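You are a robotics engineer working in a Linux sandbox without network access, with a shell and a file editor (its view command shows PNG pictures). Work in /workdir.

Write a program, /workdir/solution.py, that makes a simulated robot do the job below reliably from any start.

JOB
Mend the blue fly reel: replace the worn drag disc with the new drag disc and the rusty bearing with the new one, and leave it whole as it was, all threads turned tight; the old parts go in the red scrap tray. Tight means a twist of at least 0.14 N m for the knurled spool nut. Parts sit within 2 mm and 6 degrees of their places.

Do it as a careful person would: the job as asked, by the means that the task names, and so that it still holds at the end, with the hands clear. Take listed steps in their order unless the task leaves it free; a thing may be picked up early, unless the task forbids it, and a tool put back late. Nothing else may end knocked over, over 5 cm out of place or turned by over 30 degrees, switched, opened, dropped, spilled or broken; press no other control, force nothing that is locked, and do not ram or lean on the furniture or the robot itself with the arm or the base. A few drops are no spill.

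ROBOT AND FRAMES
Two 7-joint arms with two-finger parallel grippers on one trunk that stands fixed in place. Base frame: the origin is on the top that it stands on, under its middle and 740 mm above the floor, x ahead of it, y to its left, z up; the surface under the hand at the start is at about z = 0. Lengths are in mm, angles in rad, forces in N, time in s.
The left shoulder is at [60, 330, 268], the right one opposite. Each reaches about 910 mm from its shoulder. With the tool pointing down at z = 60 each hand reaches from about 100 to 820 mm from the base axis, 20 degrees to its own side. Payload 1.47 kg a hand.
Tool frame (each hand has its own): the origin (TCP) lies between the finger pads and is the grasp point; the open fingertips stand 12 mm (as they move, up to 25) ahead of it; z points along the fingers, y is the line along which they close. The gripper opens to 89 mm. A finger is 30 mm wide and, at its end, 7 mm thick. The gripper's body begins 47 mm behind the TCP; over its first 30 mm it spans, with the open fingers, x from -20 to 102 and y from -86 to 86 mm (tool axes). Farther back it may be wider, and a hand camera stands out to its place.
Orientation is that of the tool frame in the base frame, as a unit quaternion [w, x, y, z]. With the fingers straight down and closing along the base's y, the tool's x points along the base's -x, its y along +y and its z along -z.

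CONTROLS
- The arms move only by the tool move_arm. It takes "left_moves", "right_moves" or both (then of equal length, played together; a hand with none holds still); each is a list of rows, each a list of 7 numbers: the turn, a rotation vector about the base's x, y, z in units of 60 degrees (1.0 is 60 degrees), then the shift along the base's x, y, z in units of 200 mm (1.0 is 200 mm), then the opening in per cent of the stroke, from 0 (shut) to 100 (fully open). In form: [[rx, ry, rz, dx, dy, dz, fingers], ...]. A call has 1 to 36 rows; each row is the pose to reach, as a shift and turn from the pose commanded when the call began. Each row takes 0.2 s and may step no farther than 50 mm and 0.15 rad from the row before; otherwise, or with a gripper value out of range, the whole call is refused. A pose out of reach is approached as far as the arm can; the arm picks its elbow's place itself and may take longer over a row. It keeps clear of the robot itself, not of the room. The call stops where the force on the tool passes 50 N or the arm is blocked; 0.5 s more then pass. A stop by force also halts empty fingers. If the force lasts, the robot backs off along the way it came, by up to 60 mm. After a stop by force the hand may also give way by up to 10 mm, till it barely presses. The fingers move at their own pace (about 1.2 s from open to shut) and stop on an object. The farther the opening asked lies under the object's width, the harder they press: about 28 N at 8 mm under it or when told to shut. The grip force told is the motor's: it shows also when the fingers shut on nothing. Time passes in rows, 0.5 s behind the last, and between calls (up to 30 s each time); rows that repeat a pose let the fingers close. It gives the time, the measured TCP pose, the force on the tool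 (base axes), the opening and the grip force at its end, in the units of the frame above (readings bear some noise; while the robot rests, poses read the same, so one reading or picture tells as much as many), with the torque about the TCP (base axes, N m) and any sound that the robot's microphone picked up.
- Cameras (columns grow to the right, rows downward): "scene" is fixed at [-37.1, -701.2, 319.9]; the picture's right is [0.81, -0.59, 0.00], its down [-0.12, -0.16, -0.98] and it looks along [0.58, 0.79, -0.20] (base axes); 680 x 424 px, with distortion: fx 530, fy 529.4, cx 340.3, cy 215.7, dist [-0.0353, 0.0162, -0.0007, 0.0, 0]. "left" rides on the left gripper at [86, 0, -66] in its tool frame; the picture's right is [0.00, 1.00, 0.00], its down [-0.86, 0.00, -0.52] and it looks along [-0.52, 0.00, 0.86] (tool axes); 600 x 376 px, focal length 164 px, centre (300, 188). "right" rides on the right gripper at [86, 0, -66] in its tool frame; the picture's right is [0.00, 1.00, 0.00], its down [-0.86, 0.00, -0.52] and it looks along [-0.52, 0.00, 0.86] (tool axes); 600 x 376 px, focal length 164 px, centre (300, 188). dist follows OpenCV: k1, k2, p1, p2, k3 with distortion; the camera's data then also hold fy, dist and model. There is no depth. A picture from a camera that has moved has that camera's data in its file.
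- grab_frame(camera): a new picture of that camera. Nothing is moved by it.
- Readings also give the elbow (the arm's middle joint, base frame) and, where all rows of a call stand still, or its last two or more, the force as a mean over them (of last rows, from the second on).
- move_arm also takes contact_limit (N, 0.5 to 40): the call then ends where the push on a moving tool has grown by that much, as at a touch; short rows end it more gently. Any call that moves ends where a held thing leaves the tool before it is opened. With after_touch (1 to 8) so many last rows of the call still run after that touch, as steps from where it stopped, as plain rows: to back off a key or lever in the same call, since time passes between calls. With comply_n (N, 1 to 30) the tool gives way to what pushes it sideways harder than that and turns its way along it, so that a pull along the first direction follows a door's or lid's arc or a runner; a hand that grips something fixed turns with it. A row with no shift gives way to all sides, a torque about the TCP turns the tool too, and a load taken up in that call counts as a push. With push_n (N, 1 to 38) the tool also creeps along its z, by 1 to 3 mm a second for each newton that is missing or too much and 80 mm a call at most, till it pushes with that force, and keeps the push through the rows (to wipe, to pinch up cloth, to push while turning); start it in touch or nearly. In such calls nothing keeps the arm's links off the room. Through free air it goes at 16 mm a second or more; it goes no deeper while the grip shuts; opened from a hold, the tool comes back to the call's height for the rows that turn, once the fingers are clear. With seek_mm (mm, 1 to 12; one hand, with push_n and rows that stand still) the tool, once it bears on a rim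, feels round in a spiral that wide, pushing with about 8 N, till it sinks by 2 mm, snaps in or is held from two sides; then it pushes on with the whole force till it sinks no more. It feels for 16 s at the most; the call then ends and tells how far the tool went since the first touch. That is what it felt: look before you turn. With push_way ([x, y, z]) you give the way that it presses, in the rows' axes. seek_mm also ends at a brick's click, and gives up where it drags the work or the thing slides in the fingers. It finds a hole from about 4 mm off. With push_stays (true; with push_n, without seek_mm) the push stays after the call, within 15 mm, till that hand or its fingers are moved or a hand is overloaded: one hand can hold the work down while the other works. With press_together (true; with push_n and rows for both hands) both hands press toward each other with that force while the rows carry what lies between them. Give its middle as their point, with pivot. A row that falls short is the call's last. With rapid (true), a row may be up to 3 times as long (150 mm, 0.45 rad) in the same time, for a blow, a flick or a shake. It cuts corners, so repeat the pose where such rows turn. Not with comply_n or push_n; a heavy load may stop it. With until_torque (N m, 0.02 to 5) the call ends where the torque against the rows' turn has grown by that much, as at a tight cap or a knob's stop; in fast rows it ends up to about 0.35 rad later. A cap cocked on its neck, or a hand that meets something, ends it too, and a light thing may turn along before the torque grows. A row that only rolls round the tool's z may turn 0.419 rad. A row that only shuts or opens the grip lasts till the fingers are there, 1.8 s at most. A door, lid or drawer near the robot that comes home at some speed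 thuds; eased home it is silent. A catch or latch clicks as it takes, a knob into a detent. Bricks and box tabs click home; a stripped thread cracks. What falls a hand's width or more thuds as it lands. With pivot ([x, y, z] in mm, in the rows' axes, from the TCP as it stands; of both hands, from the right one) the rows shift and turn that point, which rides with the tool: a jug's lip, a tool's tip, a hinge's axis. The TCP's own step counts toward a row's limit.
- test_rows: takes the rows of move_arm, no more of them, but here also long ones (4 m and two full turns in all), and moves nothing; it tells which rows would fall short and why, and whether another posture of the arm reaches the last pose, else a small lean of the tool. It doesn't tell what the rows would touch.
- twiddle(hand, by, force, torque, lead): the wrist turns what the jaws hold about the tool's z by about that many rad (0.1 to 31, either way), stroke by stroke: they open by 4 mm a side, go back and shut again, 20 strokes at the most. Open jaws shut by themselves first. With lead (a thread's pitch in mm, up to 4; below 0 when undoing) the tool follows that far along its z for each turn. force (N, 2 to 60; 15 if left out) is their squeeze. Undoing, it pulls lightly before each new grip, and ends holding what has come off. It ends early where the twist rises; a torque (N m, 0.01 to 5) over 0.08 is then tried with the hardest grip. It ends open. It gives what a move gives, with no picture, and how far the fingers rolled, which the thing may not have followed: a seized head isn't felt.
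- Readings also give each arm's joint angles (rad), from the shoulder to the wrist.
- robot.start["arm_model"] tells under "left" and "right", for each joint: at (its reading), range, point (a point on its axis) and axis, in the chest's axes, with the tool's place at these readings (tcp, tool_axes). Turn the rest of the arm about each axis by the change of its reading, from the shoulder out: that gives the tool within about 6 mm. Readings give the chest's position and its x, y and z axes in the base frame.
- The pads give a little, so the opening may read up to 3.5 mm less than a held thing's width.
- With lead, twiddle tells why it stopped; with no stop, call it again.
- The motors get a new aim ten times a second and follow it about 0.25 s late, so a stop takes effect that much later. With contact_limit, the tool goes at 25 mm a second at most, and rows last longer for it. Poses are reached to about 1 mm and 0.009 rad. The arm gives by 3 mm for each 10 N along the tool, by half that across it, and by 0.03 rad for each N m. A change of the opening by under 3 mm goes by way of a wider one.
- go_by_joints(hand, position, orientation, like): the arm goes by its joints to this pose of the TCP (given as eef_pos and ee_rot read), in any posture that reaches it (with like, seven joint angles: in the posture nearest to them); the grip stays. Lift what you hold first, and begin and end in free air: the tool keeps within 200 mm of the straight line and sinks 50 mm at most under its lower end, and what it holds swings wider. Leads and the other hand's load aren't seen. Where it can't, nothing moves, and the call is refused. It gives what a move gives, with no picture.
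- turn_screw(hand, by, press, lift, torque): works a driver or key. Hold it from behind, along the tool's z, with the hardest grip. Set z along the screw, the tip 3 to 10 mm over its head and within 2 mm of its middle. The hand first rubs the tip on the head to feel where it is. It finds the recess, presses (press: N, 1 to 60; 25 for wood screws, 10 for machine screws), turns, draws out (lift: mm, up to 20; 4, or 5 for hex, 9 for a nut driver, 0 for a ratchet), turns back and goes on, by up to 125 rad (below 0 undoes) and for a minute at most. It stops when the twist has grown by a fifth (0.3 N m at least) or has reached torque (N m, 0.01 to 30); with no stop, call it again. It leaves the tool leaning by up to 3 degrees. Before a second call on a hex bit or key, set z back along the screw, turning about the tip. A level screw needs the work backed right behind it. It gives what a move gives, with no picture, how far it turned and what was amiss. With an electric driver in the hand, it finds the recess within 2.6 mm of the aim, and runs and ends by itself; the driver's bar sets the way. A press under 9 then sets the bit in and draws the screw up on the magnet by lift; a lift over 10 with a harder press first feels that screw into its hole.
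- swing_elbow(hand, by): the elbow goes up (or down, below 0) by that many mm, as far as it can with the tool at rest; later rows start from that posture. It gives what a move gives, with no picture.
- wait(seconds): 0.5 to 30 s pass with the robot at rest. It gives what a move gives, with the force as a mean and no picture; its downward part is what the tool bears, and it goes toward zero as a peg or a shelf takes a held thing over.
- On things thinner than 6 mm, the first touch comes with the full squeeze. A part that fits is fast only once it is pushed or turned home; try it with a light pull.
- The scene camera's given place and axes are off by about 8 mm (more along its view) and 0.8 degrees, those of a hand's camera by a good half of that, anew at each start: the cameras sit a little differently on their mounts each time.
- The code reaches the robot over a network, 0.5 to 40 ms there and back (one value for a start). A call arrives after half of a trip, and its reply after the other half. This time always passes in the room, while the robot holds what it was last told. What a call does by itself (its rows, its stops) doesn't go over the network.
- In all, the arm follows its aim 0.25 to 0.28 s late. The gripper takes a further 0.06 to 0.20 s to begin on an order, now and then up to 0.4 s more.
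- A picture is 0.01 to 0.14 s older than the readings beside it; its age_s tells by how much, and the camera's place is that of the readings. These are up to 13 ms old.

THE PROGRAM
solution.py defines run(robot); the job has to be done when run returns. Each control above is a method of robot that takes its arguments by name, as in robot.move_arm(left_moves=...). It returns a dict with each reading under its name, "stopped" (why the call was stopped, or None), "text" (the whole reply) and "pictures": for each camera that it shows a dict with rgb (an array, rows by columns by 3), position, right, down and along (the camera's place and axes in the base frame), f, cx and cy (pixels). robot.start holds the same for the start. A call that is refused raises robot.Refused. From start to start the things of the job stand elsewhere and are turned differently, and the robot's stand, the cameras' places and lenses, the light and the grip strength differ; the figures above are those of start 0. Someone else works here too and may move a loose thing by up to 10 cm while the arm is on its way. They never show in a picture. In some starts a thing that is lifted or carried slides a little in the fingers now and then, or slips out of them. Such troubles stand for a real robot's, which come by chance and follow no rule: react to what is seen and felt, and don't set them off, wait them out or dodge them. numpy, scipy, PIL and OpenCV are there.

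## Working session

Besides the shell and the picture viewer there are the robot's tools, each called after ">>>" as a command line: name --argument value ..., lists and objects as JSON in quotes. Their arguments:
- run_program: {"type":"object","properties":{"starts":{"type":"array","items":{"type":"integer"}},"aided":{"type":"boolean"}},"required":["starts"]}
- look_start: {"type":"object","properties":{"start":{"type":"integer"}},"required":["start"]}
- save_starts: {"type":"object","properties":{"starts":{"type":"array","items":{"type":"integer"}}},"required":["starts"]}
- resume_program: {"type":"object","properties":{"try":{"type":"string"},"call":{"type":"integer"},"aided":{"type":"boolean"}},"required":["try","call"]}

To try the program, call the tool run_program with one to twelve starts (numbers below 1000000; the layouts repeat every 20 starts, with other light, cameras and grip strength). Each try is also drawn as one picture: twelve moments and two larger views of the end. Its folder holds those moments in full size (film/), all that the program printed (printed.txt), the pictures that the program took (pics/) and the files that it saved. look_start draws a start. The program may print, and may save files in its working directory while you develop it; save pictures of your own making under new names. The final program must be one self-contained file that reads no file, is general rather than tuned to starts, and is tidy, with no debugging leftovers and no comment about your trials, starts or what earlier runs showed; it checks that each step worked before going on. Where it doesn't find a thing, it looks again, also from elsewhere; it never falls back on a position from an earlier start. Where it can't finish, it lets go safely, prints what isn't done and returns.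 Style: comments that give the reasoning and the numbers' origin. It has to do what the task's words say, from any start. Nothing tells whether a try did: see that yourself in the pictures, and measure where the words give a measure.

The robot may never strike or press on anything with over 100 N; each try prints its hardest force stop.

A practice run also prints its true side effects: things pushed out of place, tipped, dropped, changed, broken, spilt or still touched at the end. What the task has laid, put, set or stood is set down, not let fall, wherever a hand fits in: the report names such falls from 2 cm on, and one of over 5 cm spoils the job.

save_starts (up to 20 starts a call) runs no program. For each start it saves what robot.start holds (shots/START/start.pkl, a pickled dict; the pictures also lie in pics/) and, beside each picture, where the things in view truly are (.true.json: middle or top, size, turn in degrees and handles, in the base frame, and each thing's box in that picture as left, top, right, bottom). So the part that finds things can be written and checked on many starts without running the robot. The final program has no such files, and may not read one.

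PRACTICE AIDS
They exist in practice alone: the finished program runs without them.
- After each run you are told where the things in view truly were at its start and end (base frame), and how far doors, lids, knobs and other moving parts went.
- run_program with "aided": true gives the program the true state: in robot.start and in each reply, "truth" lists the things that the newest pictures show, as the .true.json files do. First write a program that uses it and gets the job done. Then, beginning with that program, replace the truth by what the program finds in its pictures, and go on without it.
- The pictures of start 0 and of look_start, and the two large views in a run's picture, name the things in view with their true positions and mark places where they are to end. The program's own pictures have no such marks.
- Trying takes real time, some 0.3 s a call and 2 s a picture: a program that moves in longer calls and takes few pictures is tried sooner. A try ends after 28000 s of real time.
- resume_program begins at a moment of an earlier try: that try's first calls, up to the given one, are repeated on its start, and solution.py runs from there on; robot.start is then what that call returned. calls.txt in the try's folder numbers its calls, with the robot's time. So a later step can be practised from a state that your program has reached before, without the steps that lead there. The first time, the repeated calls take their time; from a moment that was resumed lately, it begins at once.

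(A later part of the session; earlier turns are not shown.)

```bash
cd /workdir; ls runs | tail -15; wc -l src/*.py; tail -30 runs/036_start283/log.txt | cut -c1-220
```

```text
034_start247
034_start249
035_start0
036_start262
036_start263
036_start265
036_start266
036_start267
036_start269
036_start273
036_start278
036_start279
036_start282
036_start283
036_start298
   213 src/10_head.py
   267 src/20_arm.py
    93 src/30_view.py
   177 src/40_find.py
   119 src/45_lie.py
   159 src/50_table.py
   322 src/60_crew.py
   211 src/65_rescue.py
   342 src/70_job.py
  1903 total
[16 50]   . move_arm l left_mo=17 contact=10 [183.0, 32.8, 168.9] h-67 F [-0.6, 0.2, -0.3] g 89.0 el [9.0, 392.0, 553.0] j [1.0, -0.4, 0.2, -0.1] 
[17 52] ELB miss 2
[19 52] PIC v003 measure_reel 
[19 52]    sees new drag disc [20.0, -102.0, 0.0] e[1.0, 1.3]
[21 64]   . move_arm l left_mo=20 contact=10 [199.4, 7.4, 330.4] h25 F [0.4, 0.4, 0.5] g 89.0 el [-28.0, 371.0, 549.0] j [0.6, -0.5, 0.4, 1.4] 
[23 76]   . move_arm l left_mo=10 contact=10 [198.5, -0.3, 116.6] h45 F [0.4, -0.4, 0.5] g 89.0 el [23.0, 317.0, 563.0] j [0.6, -0.2, 0.6, 1.8] 
[23 76] ELB miss 1
[25 76] PIC v004 measure_reel 
[25 76]    sees 
[27 90]   . move_arm l left_mo=20 contact=10 [199.2, -1.0, 330.3] h-44 F [0.6, -0.2, -0.7] g 89.0 el [-0.0, 377.0, 554.0] j [0.9, -0.4, 0.2, 0.3] 
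[28 94]   . move_arm l left_mo=20 contact=10 [200.2, -1.8, 329.7] h180 F [0.0, 0.7, 0.8] g 89.0 el [45.0, 395.0, 558.0] j [1.3, -0.4, -0.1, -1.9] 
[29 104]   . move_arm l left_mo=7 contact=10 [200.0, -1.5, 113.6] h-180 F [0.2, -0.6, 0.2] g 89.0 el [64.0, 332.0, 570.0] j [1.3, -0.2, -0.1, -2.0] 
[29 104] ELB miss 5
[31 105] PIC v005 measure_reel 
[31 105]    sees (unseen new drag disc [19.0, -103.0, 5.0] t0)
[33 109]   . move_arm l left_mo=11 [199.3, -1.2, 130.2] h-120 F [-0.5, -0.1, 0.5] g 89.0 el [52.0, 343.0, 566.0] j [1.1, -0.2, 0.0, -0.9] 
[33 109] ELB miss 3
[35 110] PIC v006 measure_reel 
[35 110]    sees (unseen new drag disc [19.0, -103.0, 5.0] t0)
[37 116]   . move_arm l left_mo=20 [168.5, 73.2, 130.8] h-15 F [0.5, -0.1, 1.0] g 89.0 el [-36.0, 403.0, 540.0] j [0.8, -0.6, 0.4, 0.7] 
[38 117]   . move_arm l left_mo=4 [202.0, -2.4, 129.9] h-15 F [-0.3, -1.0, -0.4] g 89.0 el [33.0, 329.0, 562.0] j [0.7, -0.2, 0.4, 0.8] 
[38 117] ELB miss 10
[40 118] PIC v007 measure_reel 
[40 118]    sees new bearing [57.0, -203.0, 0.0] e[-0.1, 2.7]
[40 118] !! measure_reel GiveUp('the reel cannot be measured')
[40 118] REST left
[42 124]   . move_arm l left_mo=20 [333.6, 272.7, 499.8] h-7 F [0.6, -0.4, 0.4] g 89.0 el [-14.0, 393.0, 547.0] j [0.6, -0.5, -0.2, 0.2] 
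[43 126]   . move_arm l left_mo=5 [418.9, 297.7, 500.1] h-5 F [-0.1, 0.7, -0.2] g 89.0 el [48.0, 358.0, 562.0] j [0.6, -0.3, -0.4, 0.1] 
[43 126] ELB miss 4
[43 126] END cpu 18
```

```bash
cd /workdir; cat src/10_head.py src/20_arm.py
```

```text
"""Mend the blue fly reel: swap its drag disc and its bearing.

The leaflet stacks the parts on the spindle in this order: drag disc (on a square seat), clutch
plate, bearing, spool, nut.  The program takes them off from the top, lays the good ones on free
table and the old ones in the tray, and builds the stack up again with the new ones.

Everything is found with the hand cameras, whose mounts are first calibrated on the reel.  A loose
thing is looked at again right before it is gripped, and each step is checked by the fingers'
opening, by the height at which the part bears, and in a picture.

Lengths are in mm, angles in rad, forces in N, all in the base frame unless said otherwise.
"""
from contextlib import suppress
from dataclasses import dataclass
from itertools import product
from typing import NamedTuple

import cv2
import numpy as np
from scipy import ndimage
from scipy.optimize import least_squares
from scipy.spatial.transform import Rotation

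# The reel on its board, measured in pictures and by touch.  The reel's own frame has its origin on
# the spindle and its x towards the block that holds the reel's foot.
BOARD_FRONT, BOARD_BACK, BOARD_HALF_WIDTH, BOARD_TOP = -62.0, 95.0, 85.0, 10.0
FRAME_INSIDE, FRAME_RADIUS, FRAME_FLOOR, FRAME_TOP = 45.5, 50.0, 25.0, 53.0
SPINDLE_RADIUS, SPINDLE_TOP = 4.0, 74.0
REEL_TOP = 78.0
SPOOL_FACE = 56.0
SPOOL_RING = 27.0             # radius of the blue line on the spool's face
HANDLE_ORBIT = 38.0           # from the spool's axis to its handle and its brass counterweight
HANDLE_WIDTH, HANDLE_TOP = 12.0, 76.0
THREAD_PITCH = 1.25
NUT_TORQUE = 0.23             # N m: the 0.14 asked for, plus four times the noise of the reading

TRAY_HALF = (70.0, 50.0)
TRAY_FLOOR, TRAY_RIM = 4.0, 22.0
LEAFLET_TOP = 265.0           # the tallest thing on the table

SHOULDER = (60.0, 330.0, 268.0)     # the left one
STROKE = 89.0                 # the gripper's full opening
FINGER_HALF = 15.0            # half of a finger's width
LEANS = np.radians(np.arange(-44, 67, 2))       # farther, the camera or the gripper's back meets the table
ARM_SPAN = 635.0              # shoulder to wrist: 649 by the arm model, less a margin
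ARM_FOLD = 105.0              # their least level distance; from 40 more on, the elbow has to swing out
ARM_RADIUS = 55.0             # half the thickness of the elbow and the forearm
WRIST_IN_TOOL = (-76.0, 247.0)      # from the TCP to the wrist: away from the shoulder, and back
OVER_LEAFLET = 330.0          # a TCP height at which even the held spool clears the leaflet
OVER_REEL = 87.0              # the height of whatever hangs lowest while the hand crosses the reel
CLEARANCE = 12.0              # under a part that is carried: the arm strays by up to half of that
CAMERA_OUT = 86.0             # from the tool's axis to the hand camera
MOUNT_SPREAD = np.array([4.0] * 3 + [0.008] * 3)     # how far that camera may sit off, as told

# Colours as ranges of lightness, warmth and greenness beside the grey table (see View).  They are
# wide enough for both the lamp's glare and the hand's shadow.
GREY = ((-1.2, 0.35), (-0.2, 0.3), (-0.09, 0.09))
WOOD = ((-0.4, 1.0), (0.22, 0.9), (0.0, 0.2))
CORK = ((-0.8, 1.2), (0.3, 1.1), (-0.04, 0.17))
BLUE = ((-2.5, 1.5), (-3.0, -0.35), (-0.2, 0.25))
SEAL = ((-0.6, 1.5), (-1.0, -0.03), (-0.3, 0.0))
STEEL = ((0.08, 2.0), (-0.4, 0.38), (-0.14, 0.06))
METAL = ((-0.35, 2.0), (-0.4, 0.42), (-0.14, 0.06))      # steel at a slant mirrors the room, not the lamp
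RED = ((-1.5, 1.0), (0.6, 3.0), (-1.0, -0.22))
BRASS = ((-2.0, 1.5), (0.3, 3.0), (0.17, 1.0))
RUST = ((-3.0, -0.15), (0.3, 1.6), (-0.26, 0.05))
WORN = ((-3.0, -0.35), (0.0, 0.8), (-0.12, 0.1))


class GiveUp(Exception):
    """The job cannot go on."""


class Setback(Exception):
    """A step did not work out; it can be tried again after a new look."""


class OutOfReach(Setback):
    """The working hand finds no way to a place."""


def unit(angle):
    return np.stack([np.cos(angle), np.sin(angle)], -1)


def angle_of(vector):
    return float(np.arctan2(vector[1], vector[0]))


def wrap(angle, period=2 * np.pi):
    return (angle + period / 2) % period - period / 2


def turned(points, angle):
    c, s = np.cos(angle), np.sin(angle)
    return np.asarray(points, float) @ np.array([[c, s], [-s, c]])


def at_height(xy, z):
    xy = np.asarray(xy, float)
    return np.concatenate([xy, np.broadcast_to(z, xy.shape[:-1])[..., None]], -1)


def length(vectors):
    return np.linalg.norm(vectors, axis=-1)


def from_lines(point, start, ends):
    """The distance of a point from the straight lines between a start and each of the ends."""
    ways = ends - start
    along = np.clip(ways @ (point - start) / (length(ways) ** 2 + 1), 0, 1)
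    return length(start + ways * along[..., None] - point)


def penalty(shortfalls):
    """The weighted sum of the amounts by which wishes are missed."""
    return sum(weight * np.maximum(shortfall, 0) for weight, shortfall in shortfalls)


def best(rated):
    """Of tuples that begin with a merit, the one with the greatest."""
    return max(rated, key=lambda found: found[0])


class Place(NamedTuple):
    """Where a thing lies on the table and how it is turned."""
    xy: np.ndarray
    yaw: float

    def to_base(self, points):
        return self.xy + turned(points, self.yaw)

    def box_distance(self, xy, half, middle=(0.0, 0.0)):
        """Distance of points from a rectangle that is given in this frame; negative inside."""
        beyond = np.abs(turned(xy - self.xy, -self.yaw) - middle) - half
        return length(np.maximum(beyond, 0)) + np.minimum(beyond.max(-1), 0)


def board_distance(reel, xy):
    return reel.box_distance(xy, ((BOARD_BACK - BOARD_FRONT) / 2, BOARD_HALF_WIDTH),
                             ((BOARD_BACK + BOARD_FRONT) / 2, 0.0))


class Band(NamedTuple):
    """A ring on a part's face, with the least share of it that a colour covers."""
    colour: tuple
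    radii: tuple
    cover: float = 0.7
    shiny: bool = False       # whether the lamp's glare can wipe the colour out


class Tube(NamedTuple):
    """A piece of a part's body."""
    inner: float
    outer: float
    bottom: float
    top: float


@dataclass(eq=False)
class Part:
    """A round part of the reel.  Its heights count from its own underside."""
    name: str
    edges: tuple              # radius and height of each circle that shows, from below round to the top
    tubes: tuple              # its body; the last is the piece that it is gripped by
    grip_height: float        # height of the fingertips when it is gripped
    seat: float               # z of its underside in the whole reel
    bands: tuple              # the colours by which it is known
    sides: tuple              # the colours of its underside and its top, however it lies
    period: float = 0.0       # the turn after which it sits the same again; 0 if any turn will do
    either_way: bool = False  # whether it may as well lie upside down
    on_spindle: bool = True
    xy: np.ndarray = None     # where it was last known to be
    level: float = 0.0        # z of its underside there
    yaw: float = 0.0          # how far it is turned from the way it sits in the reel

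    def __post_init__(self):
        self.edges = np.array(self.edges, float)
        outer = self.edges[:, 0] > 0.8 * self.edges[:, 0].max()
        self.outline = self.edges[outer]
        self.radius, self.face = self.outline.max(0)
        self.rings = self.edges[~outer & (self.edges[:, 1] == self.face), 0]
        self.width, self.height = 2 * self.tubes[-1].outer, self.tubes[-1].top

    @property
    def foot(self):
        return at_height(self.xy, self.level)


def reel_parts():
    """The five parts in the order in which they come off, and then the two new ones."""
    bearing = dict(tubes=(Tube(0, 11, 0, 7),), grip_height=1.3, seat=45.3, either_way=True)
    disc = dict(tubes=(Tube(0, 25, 0, 9),), grip_height=1.6, seat=25.0)
    return [
        Part("spool nut", ((4.5, 0), (14, 0), (13.8, 7.5), (11.6, 11.6)), (Tube(0, 14, 0, 12),),
             grip_height=3.0, seat=66.0, bands=(Band(BLUE, (0, 11)),), sides=(BLUE, BLUE)),
        Part("spool", ((4, 25), (29, 25), (29, 0), (45, 0), (42.5, 3), (49.5, 24), (49.5, 28), (28, 28), (26, 28),
                       (12.5, 38), (4, 38)),
             (Tube(29, 45, 0, 25), Tube(0, 49.5, 23, 28), Tube(0, 12.5, 28, 38)),
             grip_height=30.0, seat=28.0, bands=(Band(STEEL, (30, 48), 0.6),), sides=(METAL, METAL),
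             period=2 * np.pi),
        Part("rusty bearing", ((11, 0), (10.8, 6.6)), **bearing, bands=(Band(RUST, (5, 10)),), sides=(RUST, RUST)),
        Part("clutch plate", ((3.5, 0), (23.5, 0), (23.5, 2.6), (9.3, 11), (3.5, 11)),
             (Tube(0, 23.5, 0, 3), Tube(0, 9.35, 3, 11)),
             grip_height=4.8, seat=34.0, bands=(Band(BRASS, (11, 21), shiny=True),), sides=(BRASS, BRASS),
             period=2 * np.pi),
        Part("worn drag disc", ((25, 0), (24.3, 8.5)), **disc, bands=(Band(WORN, (13, 23)),), sides=(METAL, WORN)),
        Part("new drag disc", ((25, 0), (24.3, 8.5), (11, 8.5)), **disc, bands=(Band(CORK, (13, 23)),),
             sides=(METAL, CORK), period=np.pi / 2, on_spindle=False),
        Part("new bearing", ((3.6, 0), (5.9, 0), (8.4, 0), (11, 0), (10.8, 6.6), (8.4, 6.6), (5.9, 6.6), (3.6, 6.6)), **bearing,
             bands=(Band(SEAL, (6, 8.5), 0.4), Band(STEEL, (8.8, 10.3), 0.5)), sides=(METAL, METAL), on_spindle=False)]


# ------------------------------------------------------------------------------------------ arms

def tip_length(gap):
    """How far the fingertips stand ahead of the TCP: they swing on 55 mm links, 12 mm when open."""
    return np.sqrt(55.0 ** 2 - (gap / 2 - 8.9) ** 2) - 29.75


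class Pose(NamedTuple):
    """A tool pose with the fingers down.  The camera stands out towards heading, and a lean tips
    the fingers that way too, about the line along which they close."""
    xy: np.ndarray
    z: float
    heading: float
    lean: float = 0.0

    @property
    def position(self):
        return at_height(self.xy, self.z)

    @property
    def rotation(self):
        return Rotation.from_euler("ZXY", [self.heading, np.pi, self.lean])

    @property
    def wrist(self):
        return self.xy - WRIST_IN_TOOL[1] * np.sin(self.lean) * unit(self.heading)

    def at(self, z):
        return self._replace(z=z)


def finger_outline(pose, gap):
    """Points on the fingers and their links."""
    side = np.array([(x, gap / 2 + y, tip_length(gap) - back) for x in np.linspace(-FINGER_HALF, FINGER_HALF, 7)
                     for back, thick in ((0, 7), (8, 7), (17, 11), (28, 11), (42, 16), (52, 29), (62, 42))
                     for y in (0, thick)])
    return pose.position + pose.rotation.apply(np.vstack([side, side * [1, -1, 1]]))


def hand_outline(pose, gap):
    """The same and a net of points that runs from the wrist over the gripper's back, its front and
    the camera to the wrist again."""
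    side = np.array([(-45, 45, -270), (-35, 35, -150), (-55, 20, -81), (-35, 50, -47), (15, 25, -47),
                     (60, 25, -47), (100, 25, -67), (35, 35, -150), (45, 45, -270)])
    side = np.linspace(side[:-1], side[1:], 5)
    body = np.linspace(side, side * [1, -1, 1], 7).reshape(-1, 3)
    return np.vstack([finger_outline(pose, gap), pose.position + pose.rotation.apply(body)])


class Hand:
    """One arm.  Rows count from the commanded pose, which the readings only give to about 1 mm,
    so the hand keeps its own estimate of it: the aim."""

    def __init__(self, robot, side, readings):
        self.robot, self.side, self.readings = robot, side, readings
        self.sign = 1 if side == "left" else -1
        self.shoulder = np.array([SHOULDER[0], SHOULDER[1] * self.sign])
        self.opening = STROKE
        self.mount = np.zeros(6)      # the camera's error: shift and turn in its own axes
        self.barred = []              # places that it turned out not to get to
        self.aim_position, self.aim_rotation = self.position, self.rotation

    def read(self, name):
        return self.readings[f"{self.side}_{name}"]

    @property
    def position(self):
        return np.array(self.read("eef_pos"), float)

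    @property
    def rotation(self):
        return Rotation.from_quat(np.roll(self.read("ee_rot"), -1))

    @property
    def gap(self):
        return self.read("finger_gap")

    @property
    def pose(self):
        """The measured pose, its heading counted from the arm's own direction as the wrist is."""
        xy, x_axis = self.position[:2], self.rotation.apply([1, 0, 0])
        near = self.azimuth(xy) + self.sign * self.read("joint angles")[6] / 2
        return Pose(xy, self.position[2], near + wrap(angle_of(x_axis) - near), np.arcsin(x_axis[2]))

    def azimuth(self, xy):
        return angle_of(xy - self.shoulder)

    def distance(self, xy):
        return length(xy - self.shoulder)

    def wrist_reach(self, xy, lean):
        return self.distance(xy) + turned(WRIST_IN_TOOL, lean)[0]

    def ceiling(self, xy, lean=0.0):
        """The greatest TCP height over xy that the arm spans, or -inf if it spans none."""
        wrist, up = self.wrist_reach(xy, lean), turned(WRIST_IN_TOOL, lean)[1]
        return SHOULDER[2] - up + np.sqrt(ARM_SPAN ** 2 - wrist ** 2) if ARM_FOLD < wrist < ARM_SPAN else -np.inf

    def leans(self, xy, z):
        """The four least leans with which the hand gets to a place: outward where the arm is too
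        short, inward where it does not fold far enough."""
        leans = np.radians([0, 6, 10, 14, 18, 22, 26, 30]) * np.sign(self.distance(xy) - 450)
        return [lean for lean in leans if self.ceiling(xy, lean) >= z][:4]

    def crowding(self, xy):
        """How much the trunk and the other arm are in the way of this one reaching to places."""
        from_trunk, from_other = from_lines(np.zeros(2), self.shoulder, xy), length(xy - self.shoulder * [1, -1])
        return penalty(((3, 120 - from_trunk), (3, 270 - from_other), (20, 200 - from_other)))

    def strain(self, xy):
        """How ill places suit this arm.  Far out it is stretched; close in, the elbow swings out
        backwards, where a wall may be."""
        reach = self.distance(xy)
        return (self.crowding(xy) + penalty((30, 60 - length(xy - place)) for place in self.barred)
                + penalty(((1, reach - 600), (10, reach - 670), (2, 330 - reach), (10, 215 - reach))))

    def call(self, control, **arguments):
        """Runs a control that leaves the commanded pose wherever the tool ended."""
        reply = getattr(self.robot, control)(**arguments)
        self.readings.update(reply)
        self.aim_position, self.aim_rotation = self.position, self.rotation
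        return reply

    def row(self, turn=(0, 0, 0), shift=(0, 0, 0)):
        return [*np.divide(turn, np.pi / 3), *np.divide(shift, 200), np.clip(100 * self.opening / STROKE, 0, 100)]

    def rows(self, poses):
        rows, before = [], np.zeros(3)
        for pose in poses:
            turn = (pose.rotation * self.aim_rotation.inv()).as_rotvec()
            if length(turn - before) > np.pi:       # go on past half a turn, not back round
                turn -= 2 * np.pi * turn / length(turn)
            before = turn
            rows.append(self.row(turn, pose.position - self.aim_position))
        return np.array(rows)

    def move(self, rows, **options):
        return self.call("move_arm", **{f"{self.side}_moves": np.array(rows).tolist()}, **options)

    def play(self, poses, **options):
        """Moves through the poses.  Tells whether the hand got to the last one unhindered."""
        for first in range(0, len(poses), 20):
            piece = poses[first:first + 20]
            rows = self.rows(piece)
            # A tool that was left askew may need several rows to get onto the path.
            count = int(max(length(rows[0, :3]) / 0.14, length(rows[0, 3:6]) / 0.245)) + 1
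            lead_in = np.linspace(rows[0] * [0, 0, 0, 0, 0, 0, 1], rows[0], count, endpoint=False)[1:]
            if self.move([*lead_in, *rows], **options)["stopped"]:
                return False
            if length(self.position - piece[-1].position) > 3:      # a swinging elbow makes the tool lag
                self.call("wait", seconds=1.0)
            miss = self.position - piece[-1].position
            twist = (self.rotation * piece[-1].rotation.inv()).as_rotvec()
            if length(miss) > 12 or length(twist) > 0.06:
                return False
            if length(miss) < 3:      # the arm's error has a mean of zero: what stays is the aim's
                self.aim_position = piece[-1].position + 0.3 * miss
                self.aim_rotation = Rotation.from_rotvec(0.3 * twist) * piece[-1].rotation
        return True

    def nudge(self, shift=(0.0, 0.0, 0.0)):
        """One row that only shifts the tool, or only moves the fingers."""
        position, rotation = self.aim_position + shift, self.aim_rotation
        self.move([self.row(shift=shift)])
        if length(position - self.position) < 5:        # else it was out of reach
            self.aim_position, self.aim_rotation = position, rotation

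    def set_gap(self, opening):
        self.opening = opening
        self.nudge()

    def press(self, force, turn=0.0, rows=2, **options):
        """Pushes along the fingers with a force while turning about the vertical."""
        self.move([self.row((0, 0, turn * k / rows)) for k in range(1, rows + 1)], push_n=force, **options)

    def path(self, start, *goals, step=36.0):
        """Poses from start through the goals, on arcs about the shoulder: these keep clear of
        the arm's own base and keep the wrist within its range."""
        def polar(pose):
            return np.array([self.distance(pose.xy), self.azimuth(pose.xy), *pose[1:]])
        poses = []
        for a, b in zip(map(polar, (start, *goals)), map(polar, goals)):
            change = b - a
            way = length([change[0], change[1] * max(a[0], b[0]), change[2]])
            count = int(max(way / step, length(change[3:]) / 0.12)) + 1     # a row may turn 0.15
            for k in range(1, count + 1):
                reach, azimuth, *rest = a + change * k / count
                poses.append(Pose(self.shoulder + reach * unit(azimuth), *rest))
        return poses

    def go(self, goal, step=36.0, **options):
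        now = self.pose
        goal = goal._replace(heading=now.heading + wrap(goal.heading - now.heading))
        return self.play(self.path(now, goal, step=step), **options)

    def settle(self, goal, tolerance=0.5):
        """Brings the measured TCP onto the goal.  The arm moves in steps of about 1 mm, so if it
        does not hit the tolerance soon, twice that will do."""
        for allowed in np.linspace(tolerance, 2 * tolerance, 7):
            miss = goal.position - self.position
            if length(miss * [1, 1, 0.6]) < allowed:
                return
            self.nudge(0.6 * miss)

    def test(self, poses):
        """What the robot has against a path; empty if nothing."""
        sample = [poses[i] for i in np.unique(np.linspace(len(poses) - 1, 0, 30).astype(int))]
        text = self.robot.test_rows(**{f"{self.side}_moves": self.rows(sample).tolist()})["text"]
        return "" if "every row is in reach" in text else text

    def skeleton(self, angles):
        """A point on each joint's axis and that axis; behind them the TCP and the tool's axes."""
        model = self.robot.start["arm_model"][self.side]
        points = np.array([*model["point"], model["tcp"]]) + [0, 0, SHOULDER[2]]
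        axes = np.array([*model["axis"], *model["tool_axes"]])
        for k, change in enumerate(angles - model["at"]):
            turn = Rotation.from_rotvec(change * axes[k]).as_matrix().T
            points[k:], axes[k:] = points[k] + (points[k:] - points[k]) @ turn, axes[k:] @ turn
        return points, axes

    def forearms(self, poses):
        """Points in the elbow and the forearm for each pose of a path.  The arm follows the tool
        with the least turning of those joints that are not at their stops."""
        angles, found = np.array(self.read("joint angles")), []
        least, most = np.transpose(self.robot.start["arm_model"][self.side]["range"])
        for pose in poses:
            free = np.ones(7, bool)
            for _ in range(2):
                points, axes = self.skeleton(angles)
                rates = np.hstack([np.cross(axes[:7], points[7] - points[:7]) / 300, axes[:7]]).T * free
                miss = [*(pose.position - points[7]) / 300, *(pose.rotation * Rotation.from_matrix(axes[7:])).as_rotvec()]
                angles = np.clip(angles + np.linalg.pinv(rates, 0.02) @ miss, least, most)
                free = (least < angles) & (angles < most)
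            forearm = (points[3] - points[4]) @ axes[4] * axes[4]
            found.append([*points[3] + np.outer((-45, 45), axes[3]), *points[4] + np.outer(np.linspace(0.1, 1, 5), forearm)])
        return np.array(found)

    @property
    def winding(self):
        """How far the upper arm or the forearm has crept round about its own length."""
        return np.abs(self.read("joint angles")[2:5:2]).max()

    def raise_elbow(self):
        """As the wrist turns, the elbow creeps out sideways and down."""
        aside = turned(self.read("elbow")[:2] - self.shoulder, -self.azimuth(self.pose.wrist))[1]
        if abs(aside) > 100:
            with suppress(self.robot.Refused):
                self.call("swing_elbow", hand=self.side, by=300)

    def unwind(self):
        """Takes the same pose in the plain posture, if it can: in one plane, with the elbow up."""
        like = [-self.sign * self.azimuth(self.pose.xy), 0.0, 0.0, 1.6, 0.0, 1.6, 0.0]
        with suppress(self.robot.Refused):
            self.call("go_by_joints", hand=self.side, position=self.read("eef_pos"),
                      orientation=self.read("ee_rot"), like=like)

    def rest_pose(self):
        """High enough for the other arm to work underneath, and inside the shoulders' width."""
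        azimuth = -0.09 * self.sign
        return Pose(self.shoulder + 360.0 * unit(azimuth), 500.0, azimuth)

    def look(self):
        """A picture may be older than the pose beside it, so the arm comes to rest first."""
        self.readings.update(self.robot.wait(seconds=0.5))
        return View(self.robot.grab_frame(camera=self.side)["pictures"][self.side], self)
```

```bash
cd /workdir; cat src/30_view.py src/40_find.py src/45_lie.py
```

```text
# -------------------------------------------------------------------------------------- pictures

class View:
    """A hand camera's picture.  Its colours are kept as logarithms relative to the table nearby,
    which takes out light and colour cast: lightness, warmth (red over blue) and greenness."""

    def __init__(self, picture, hand):
        self.hand, self.picture = hand, picture
        self.rgb = np.asarray(picture["rgb"], np.float32)
        axes = np.array([picture["right"], picture["down"], picture["along"]], float).T
        self.given_axes = Rotation.from_matrix(axes).as_matrix()
        self.centre = np.array([picture["cx"], picture["cy"]]) - 0.5
        red, green, blue = np.log(self.rgb + 6).transpose(2, 0, 1)
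        self.colours = np.dstack([(red + green + blue) / 3, red - blue, green - (red + blue) / 2])
        self.glare = np.float32(self.rgb[..., 1] > 248)
        self.table = self.bare_table()
        self.warmth = cv2.GaussianBlur(red - blue, (0, 0), 2.0)
        weight = self.table[..., None] + np.float32(1e-6)
        sums = np.dstack([self.colours * weight, weight])
        sums = ndimage.uniform_filter(sums, (91, 91, 1)) + 0.05 * sums.mean((0, 1))
        self.colours -= sums[..., :3] / sums[..., 3:]

    def bare_table(self):
        """The pixels of the table: large, smooth and grey.  Paper is greyish too, but it is cut
        into small pieces by its print, and lighter."""
        smooth = cv2.GaussianBlur(self.colours, (0, 0), 1.3)
        slope = np.sqrt(sum(np.gradient(smooth, axis=k) ** 2 for k in (0, 1)).sum(-1))
        light, warm, green = smooth.transpose(2, 0, 1)
        grey = (slope < 0.035) & (np.abs(warm - 0.15) < 0.32) & (np.abs(green) < 0.1) & (light > 3.5)
        grey[305:] = False            # the gripper's own grey body
        labels, count = ndimage.label(ndimage.binary_opening(grey, iterations=2))
        if count == 0:
            return labels > 0
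        sizes = np.bincount(labels.ravel())
        lightness = np.bincount(labels.ravel(), light.ravel()) / np.maximum(sizes, 1)
        sizes[0] = 0
        return ((sizes > 6000) & (np.abs(lightness - lightness[sizes.argmax()]) < 0.3))[labels]

    @property
    def position(self):
        return self.picture["position"] + self.given_axes @ self.hand.mount[:3]

    def project(self, points):
        """Columns and rows of points; far outside the picture for points behind the camera."""
        axes = self.given_axes @ cv2.Rodrigues(self.hand.mount[3:])[0]
        seen = (points - self.position) @ axes
        ahead = seen[..., 2:]
        return np.where(ahead > 1, self.centre + self.picture["f"] * seen[..., :2] / np.maximum(ahead, 1), -1e4)

    def shows(self, point):
        return (np.abs(self.project(point) - self.centre) < self.centre - 15).all()

    def pixel_size(self, point):
        return np.maximum((point - self.position) @ self.given_axes[:, 2], 60.0) / self.picture["f"]

    def sample(self, image, points):
        """The image's values at a two-dimensional array of points."""
        return sample_pixels(image, self.project(points))

    def coloured(self, band, points):
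        """How well each of the points shows a band's colour."""
        return np.maximum(match(self.sample(self.colours, points), band.colour),
                          band.shiny * self.sample(self.glare, points))


def match(colours, colour):
    """How well each of the colours fits a range of colour, from 0 to 1."""
    low, high = np.float32(colour).T
    inside = np.minimum(colours - low, high - colours) / np.float32([0.2, 0.15, 0.06])
    return np.clip(inside.min(-1) + 0.5, 0, 1)


def sample_pixels(image, pixels):
    return cv2.remap(np.float32(image), np.float32(np.clip(pixels, -1e4, 1e4)), None, cv2.INTER_LINEAR)


def grid(middle, half, cell):
    """A square of xy points; its rows run along x and its columns along y."""
    steps = np.arange(-int(half / cell), int(half / cell) + 1) * cell
    return middle + np.stack(np.meshgrid(steps, steps, indexing="ij"), -1)


def rays(count):
    return unit(np.arange(count) * 2 * np.pi / count)


def ring_mean(field, inner, outer, cell):
    """For each cell of a grid, the field's mean over a ring round it."""
    radii = length(grid(0.0, outer + cell, cell))
    kernel = np.clip(np.minimum(radii - inner, outer - radii) / cell + 0.5, 0, 1)
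    return cv2.filter2D(field, -1, kernel / kernel.sum(), borderType=cv2.BORDER_CONSTANT)


def board_outline(count=24):
    """Points on the edge of the board's top, in the reel's frame, and their outward directions."""
    corners = np.array([(BOARD_FRONT, -1), (BOARD_BACK, -1), (BOARD_BACK, 1), (BOARD_FRONT, 1)])
    corners[:, 1] *= BOARD_HALF_WIDTH
    sides = np.roll(corners, -1, 0) - corners
    points = (corners[:, None] + np.linspace(0.04, 0.96, count)[:, None] * sides[:, None]).reshape(-1, 2)
    outward = np.repeat(turned(sides / length(sides)[:, None], -np.pi / 2), count, 0)
    open_to_view = (outward[:, 0] < 0.5) | (np.abs(points[:, 1]) > 60)      # the block hides the rest
    return points[open_to_view], outward[open_to_view]


def fit_board(view, near, reach, yaws):
    """The place within reach, and with one of the turns, where the board's edge shows best, and
    as a merit the share of that edge at which the wood ends."""
    points, outward = board_outline()
    middles, wood = grid(near, reach, 1.5).reshape(-1, 1, 2), match(view.colours, WOOD)
    rated = []
    for yaw in yaws:
        inside, outside = (view.sample(wood, at_height(middles + turned(points + k * outward, yaw), BOARD_TOP))
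                           for k in (-3, 3))
        step = (inside - outside).mean(1)
        rated.append((step.max(), Place(middles[step.argmax(), 0], yaw)))
    return best(rated)


def spot_reel(view):
    """The reel to a few mm, and a merit: a blue nut, with wood and then table round it.  The nut
    stands off the board's middle, so the board's outline gives the reel's turn."""
    cell = 3.0
    cells = grid(view.position[:2], 1.4 * view.position[2], cell)
    blue = view.sample(match(view.colours, BLUE), at_height(cells, REEL_TOP - 5))
    merit = ((ring_mean(blue, 0, 13, cell) - ring_mean(blue, 20, 32, cell))
             * ring_mean(view.sample(match(view.colours, WOOD), at_height(cells, BOARD_TOP)), 60, 85, cell)
             * ring_mean(view.sample(view.table, at_height(cells, 0.0)), 110, 130, cell))
    return fit_board(view, cells.reshape(-1, 2)[merit.argmax()], 15.0, np.radians(np.arange(-180, 180, 2)))


def trace_reel(view, reel, reach):
    """Finds the board's edge and the spool's blue line within reach pixels of where they belong.
    Gives their points in the reel's frame, the pixels found, and the directions across them."""
    steps = np.arange(-reach - 2, reach + 2.1, 0.25)
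    woodiness = view.rgb[..., 0] - 0.5 * view.rgb[..., 2]
    redness = np.log(view.rgb[..., 0] + 8)
    found = []
    for (points, outward), z, image, order in ((board_outline(), BOARD_TOP, -woodiness, 1),
                                               ((SPOOL_RING * rays(48), rays(48)), SPOOL_FACE, redness, 2)):
        pixels, beside = (view.project(at_height(reel.to_base(p), z))
                          for p in (points, points + 0.1 * turned(outward, np.pi / 2)))
        across = turned(beside - pixels, np.pi / 2) / length(beside - pixels)[:, None]
        profiles = sample_pixels(image, pixels[:, None] + steps[:, None] * across[:, None])
        strength = ndimage.gaussian_filter1d(profiles, 3, order=order)
        peak = strength[:, 8:-8].argmax(1) + 8
        before, top, after = (strength[np.arange(len(peak)), peak + k] for k in (-1, 0, 1))
        offset = steps[peak] + 0.125 * (before - after) / np.minimum(before - 2 * top + after, -1e-9)
        clear = (top >= np.maximum(before, after)) & (top > 0.3 * np.median(top))
        found.append((at_height(points, z)[clear], (pixels + offset[:, None] * across)[clear], across[clear]))
    return [np.concatenate(column) for column in zip(*found)]


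def calibrate(hand, views, reel):
    """Fits the reel's place and the camera's mount to views from several sides.  A wrong mount
    makes the reel seem to move with the hand, which is what tells the two apart.  Gives the place
    and the least number of points that fit in any one view."""
    def misfits(values):
        hand.mount = values[3:] * MOUNT_SPREAD
        place = Place(values[:2], values[2])
        return [((view.project(at_height(place.to_base(points[:, :2]), points[:, 2])) - pixels) * across).sum(1)
                for view, (points, pixels, across) in zip(views, traces)]

    places = [fit_board(view, reel.xy, 30.0, reel.yaw + np.radians(np.arange(-4, 5)))[1] for view in views]
    values = np.array([*places[0].xy, places[0].yaw, *hand.mount / MOUNT_SPREAD])
    for reach in (5, 3, 2, 1.5):
        traces = [trace_reel(view, place, reach) for view, place in zip(views, places)]
        values = least_squares(lambda values: np.concatenate([*misfits(values), 0.2 * values[3:]]), values,
                               loss="soft_l1" if reach == 5 else "cauchy", f_scale=reach / 8, x_scale="jac").x
        places = [Place(values[:2], values[2])] * len(views)
    return places[0], min((np.abs(misfit) < 0.4).sum() for misfit in misfits(values))


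def spot_tray(view):
    """The tray's place, if the whole of it is in view.  Its footprint is where the picture is red
    both at the table's height and at the rim's."""
    cell = 2.0
    cells = grid(view.position[:2], 1.4 * view.position[2], cell)
    red = ndimage.binary_fill_holes(ndimage.binary_closing(match(view.colours, RED) > 0.5, iterations=2))
    footprint = np.minimum(*(view.sample(red, at_height(cells, z)) for z in (TRAY_FLOOR, TRAY_RIM))) > 0.5
    labels, count = ndimage.label(footprint)
    if count == 0:
        return None
    largest = labels == np.bincount(labels[footprint]).argmax()
    middle, sides, angle = cv2.minAreaRect(np.float32(cells[largest]))
    if np.abs(np.sort(sides)[::-1] / 2 - TRAY_HALF).max() > 7:
        return None
    return Place(np.array(middle), np.radians(angle + 90 * (sides[1] > sides[0])))


def edge_steps(view, part, feet, askew=0.0, beyond=0.0):
    """The colour steps across a part's outline and rings, if its underside were at each of the
    feet.  The outline is, on each side, the edge that the camera sees farthest out."""
    around, edges, middle = rays(48), np.array(part.outline), feet.mean(0)
    camera = view.position - middle
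    outermost = edges[((edges[:, :1] - around @ camera[:2]) / (camera[2] - edges[:, 1:])).argmax(0)]
    circles = [at_height(outermost[:, :1] * around, outermost[:, 1])]
    circles += [at_height(radius * around, part.face) for radius in (edges[-1, 0], *part.rings)]
    pixel = view.pixel_size(middle)
    step = at_height(0.7 * pixel * turned(around, askew), 0.0)
    origins = feet[:, None] + at_height(beyond * pixel * around, 0.0)
    return np.stack([length(view.sample(view.rgb, origins + circle + step)
                            - view.sample(view.rgb, origins + circle - step)) for circle in circles], 1)


def fit_part(view, part, foot, reach):
    """Shifts a part's foot sideways by up to reach, till its edges fit."""
    coarse = 0.7 * view.pixel_size(foot)
    for half, cell in ((reach, coarse), (coarse, coarse / 6)):
        feet = foot + at_height(grid(0.0, half, cell).reshape(-1, 2), 0.0)
        foot = feet[np.sqrt(edge_steps(view, part, feet) + 5).mean((1, 2)).argmax()]
    return foot


def likeness(view, part, foot, sectors=slice(0, 4)):
    """From 0 to 1: how much of a round outline shows there, with the part's colours inside it and,
    if it lies on the table, grey outside.  Corners and shadows pass for half of a part, so of
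    eight sectors the four worst count, unless others are asked for."""
    def shares(band, z):
        points = foot + at_height(np.linspace(*band.radii, 5)[:, None, None] * rays(48), z)
        return view.coloured(band, points).reshape(5, 8, 6).mean((0, 2)) / band.cover

    across, along, farther = (edge_steps(view, part, foot[None], *how)[0, 0]
                              for how in ((0.0, 0.0), (np.pi / 2, 0.0), (0.0, 2.0)))
    merits = np.clip((across - np.maximum(1.2 * along, 0.8 * farther)) / 4, 0, 1).reshape(8, 6).mean(1)
    for band in part.bands:
        merits *= np.minimum(shares(band, part.face), 1)
    if foot[2] == 0:
        beside = part.radius + part.face / 2
        merits *= min(shares(Band(GREY, (beside + 2, beside + 10), 0.6), 0.0).mean(), 1)
    return float(np.sort(merits)[sectors].mean())


def spot_part(view, part, level_at):
    """The places in view that look most like the part, each as its likeness and its foot."""
    cell = max(1.5, view.position[2] / 200)
    cells = grid(view.position[:2], 1.4 * view.position[2], cell)
    level = level_at(cells)
    band = part.bands[0]
    coloured = view.coloured(band, at_height(cells, level + part.face))
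    merit = ring_mean(coloured, *band.radii, cell) - ring_mean(coloured, part.radius + 2, part.radius + 9, cell)
    # A part on the table has table round it, unlike its picture on the leaflet.
    bare = ring_mean(view.sample(view.table, at_height(cells, 0.0)), part.radius + 14, part.radius + 26, cell)
    merit[(level == 0) & (bare < 0.4)] = 0
    peaks = np.argwhere((merit == ndimage.maximum_filter(merit, int(2 * part.radius / cell))) & (merit > 0.12))
    feet = [fit_part(view, part, at_height(cells[peak], level[peak]), 3 + part.radius / 6)
            for peak in sorted(map(tuple, peaks), key=lambda peak: -merit[peak])[:5]]
    return sorted(((likeness(view, part, foot), foot) for foot in feet), key=lambda pair: -pair[0])


def square_turn(view, disc):
    """The direction of the sides of a disc's square hole.  The hole's corners reach into the
    steel hub, four times in a round."""
    angles = np.arange(72) * 2 * np.pi / 72
    hole, corners, hub = (view.sample(view.rgb[..., 2], disc.foot + at_height(
        np.linspace(*radii, 6)[:, None, None] * unit(angles), 7.0)) for radii in ((1, 4.5), (6.5, 9), (9, 10)))
    wave = (corners * np.exp(4j * angles)).mean() * np.sign(hub.mean() - hole.mean())
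    return np.angle(wave) / 4


def spool_turn(view, spool):
    """The direction of the spool's black handle, which has the brass counterweight opposite."""
    angles = np.radians(np.arange(360))
    across = np.linspace(-3, 3, 5)[:, None, None]
    weight = view.sample(view.colours[..., 2], spool.foot + at_height(
        -(HANDLE_ORBIT + across) * unit(angles), spool.face + 3)).mean(0)
    handle = np.mean([view.sample(view.colours[..., 0], spool.foot + at_height(
        (HANDLE_ORBIT + across) * unit(angles), spool.face + up)) for up in (4, 10, 16)], (0, 1))
    return angles[ndimage.gaussian_filter1d(3 * weight - handle, 4, mode="wrap").argmax()]


# ------------------------------------------------------------------------- parts that lie anyhow

SURE_LIE = 0.14               # the part itself gets a merit of 0.15 to 1, other shapes under 0.12


class Lie(NamedTuple):
    """How a part lies, and how well the pictures agree with that."""
    merit: float
    middle: np.ndarray        # halfway between its underside and its face
    axis: np.ndarray


def directions(vectors):
    return vectors / length(vectors)[..., None]


def spokes(axes, count):
    """Directions all round each of the axes."""
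    first = directions(np.cross(axes, [0.36, 0.48, 0.8]))       # any slanting direction will do
    return rays(count) @ np.stack([first, np.cross(axes, first)], -2)


def edge_field(view, blur):
    """Per pixel, a vector at twice the angle of the colour's slope.  Its length is about one on
    any edge that stands out from the grain, however faint or strong."""
    logs = cv2.GaussianBlur(np.log(view.rgb + 25), (0, 0), 0.6)
    squares = (np.gradient(logs, axis=1) + 1j * np.gradient(logs, axis=0)) ** 2
    field = squares.sum(-1) / (2 * ndimage.gaussian_filter(np.abs(squares).sum(-1), 1.5) + 0.002)
    return ndimage.gaussian_filter(np.dstack([field.real, field.imag]), (blur, blur, 0)) * np.hypot(1, blur)


def edge_match(field, pixels, courses):
    """How well an edge shows at each of the pixels that runs the given way there."""
    slopes = sample_pixels(field, pixels.reshape(len(pixels), -1, 2)).reshape(pixels.shape) @ [1, 1j]
    return np.clip(-(slopes * courses.conj() / courses).real, -0.3, 1)


def lie_merits(clues, part, bench, middles, axes):
    """How well pictures agree with the part lying with each of the middles and axes: the share of
    its circles that shows, with its colour inside.  Arrays run over guesses, circles and points;
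    directions in a picture are complex numbers."""
    around = spokes(axes, 20)[:, None]
    middles, axes = middles[:, None, None], axes[:, None, None]
    radii, heights = part.edges.T[..., None]
    points = middles + radii[..., None] * around + (heights[..., None] - part.face / 2) * axes
    facets = directions(np.diff([part.edges[0] * [0, 1], *part.edges, part.edges[-1] * [0, 1]], axis=0)).T[..., None]
    ring = radii < part.outline[:, 0].min()
    total = witnesses = 0.0
    for view, field, colours in clues:
        # A point counts by its length in the picture: fully on the silhouette, by half on a crease.
        # The rings on a face run together at a flat angle, so there they count for little.
        sight = directions(view.position - points)
        out, up = (sight * around).sum(-1), (sight * axes).sum(-1)
        facing = np.array([out * rise - up * run for run, rise in (facets[:, :-1], facets[:, 1:])])
        pixels = view.project(points)
        chords = (np.roll(pixels, 1, 2) - np.roll(pixels, -1, 2)) @ [1, 1j] + 1e-6
        weights = np.abs(chords) * np.clip(6 * facing.max(0), 0, 1) * np.where(facing.min(0) > 0, 0.5, 1)
        weights *= np.sqrt(part.radius / radii) * np.where(ring, np.minimum(1.4 * np.abs(up), 1) ** 2, 1)
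        # A ring that is missing counts against the guess, which tells the two faces apart.
        shown = weights * (edge_match(field, pixels, chords) - 0.25 * ring)
        # What shows on one side only counts for less, or any straight edge would do.
        outward = directions(pixels - view.project(middles) + 1e-6) @ [1, 1j]
        across = 1j * chords / np.abs(chords)
        across *= np.sign((across * outward.conj()).real)
        evidence = shown.sum((1, 2)) - 0.5 * np.abs((shown * across).sum((1, 2)))
        # Unlike a strip, a part that is seen edge on has two ends.
        wide = directions(np.cross(view.position - middles, axes)) * [[[1]], [[-1]]]
        core = middles + part.face * axes * [[-0.3], [0], [0.4]]
        ends = [view.project(core + radius * wide) for radius in (part.outline[:, 0].min(), part.radius)]
        ended = [edge_match(field, end, (end - view.project(core)) @ [1j, -1] + 1e-6).mean((1, 2)) for end in ends]
        evidence *= np.clip(0.25 + 1.6 * np.maximum(*ended), 0.25, 1)
        girth = np.sqrt(np.maximum((weights * ~ring).sum((1, 2)), 1)
                        * 4 * np.pi * part.radius / view.pixel_size(middles[:, 0, 0]))
        side = np.sign(up[:, :1, :1, None])
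        face = middles + 0.7 * part.radius * around + 0.4 * side * part.face * axes
        underside, top = view.sample(colours, face[:, 0]).mean(1).T
        coloured = np.minimum(0.2 + np.where(side.ravel() > 0, top, underside), 1)
        unhidden = bench.clearance(middles[:, 0] + sight[:, 0, :1] * [[25], [45]], part).min(1) > -2
        total += unhidden * coloured * evidence / girth
        witnesses += unhidden
    # The part is neither sunk into other things nor afloat in the air.
    clearance = bench.clearance(points[:, :, ::2], part)
    sunk, afloat = np.clip(-1 - clearance, 0, 2).mean((1, 2)), np.maximum(clearance.min((1, 2)) - 5, 0) / 10
    return total / np.maximum(witnesses, 0.65 * len(clues)) * np.maximum(1 - sunk - afloat, 0.25)


def find_lie(views, part, around, reach, bench, ruled_out):
    """How the part lies within reach of a place.  Guesses are drawn where it could rest and where
    its colour and some edge show.  The best of them are bred, in ever sharper pictures."""
    random, count, scale = np.random.default_rng(0), 16000, max(part.radius / 25, 1)
    colours = [np.dstack([np.maximum(match(view.colours, side), view.glare) * ~view.table for side in part.sides])
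               for view in views]
    xy = around + random.uniform(-reach, reach, (300, 400, 2))
    low, high = (bench.relief(xy, part, within) for within in (-5, part.radius))
    middles = at_height(xy, random.uniform(low + part.face / 2 - 2, high + part.radius))
    chance = 1e-9 + np.all([bench.lookup(bench.from_tall, xy) > 0,
                            *(length(xy - place) > 35 for place in ruled_out)], 0)
    for view, colour in zip(views, colours):
        size = 0.5 * part.radius / view.pixel_size(at_height(around, 0.0))
        coloured, edged = (ndimage.gaussian_filter(sign, size)
                           for sign in (colour.max(-1), length(edge_field(view, 0.0)) ** 2))
        chance *= (view.sample(coloured * np.minimum(edged, 0.03), middles) + 1e-3) ** (3 / len(views))
    middles = random.choice(middles.reshape(-1, 3), count, p=(chance / chance.sum()).ravel())
    axes = directions(random.normal(size=middles.shape))
    for blur, keep, young, spread in ((1.5, count, 1, 0), (1.5, 500, 12, 2.5), (1, 160, 20, 2), (1, 50, 30, 1.5),
                                      (0.5, 20, 50, 1), (0, 8, 80, 0.6), (0, 3, 100, 0.3), (0, 1, 100, 0.15)):
        clues = [(view, edge_field(view, blur * scale), colour) for view, colour in zip(views, colours)]
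        shifts, tips = spread * scale * random.normal(size=(2, keep, young, 3))
        shifts[:, 0] = tips[:, 0] = 0
        middles = middles[:keep, None] + shifts
        axes = directions(axes[:keep, None] + 1.5 * tips / part.radius)
        axes[:, 1::4] *= -1
        batches = zip(*(np.array_split(a.reshape(-1, 3), keep * young // 500 + 1) for a in (middles, axes)))
        merits = np.concatenate([lie_merits(clues, part, bench, *batch) for batch in batches]).reshape(keep, young)
        order = np.argsort(-merits.max(1))
        middles, axes = (a[order, merits.argmax(1)[order]] for a in (middles, axes))
    return Lie(merits.max(), middles[0], axes[0])
```

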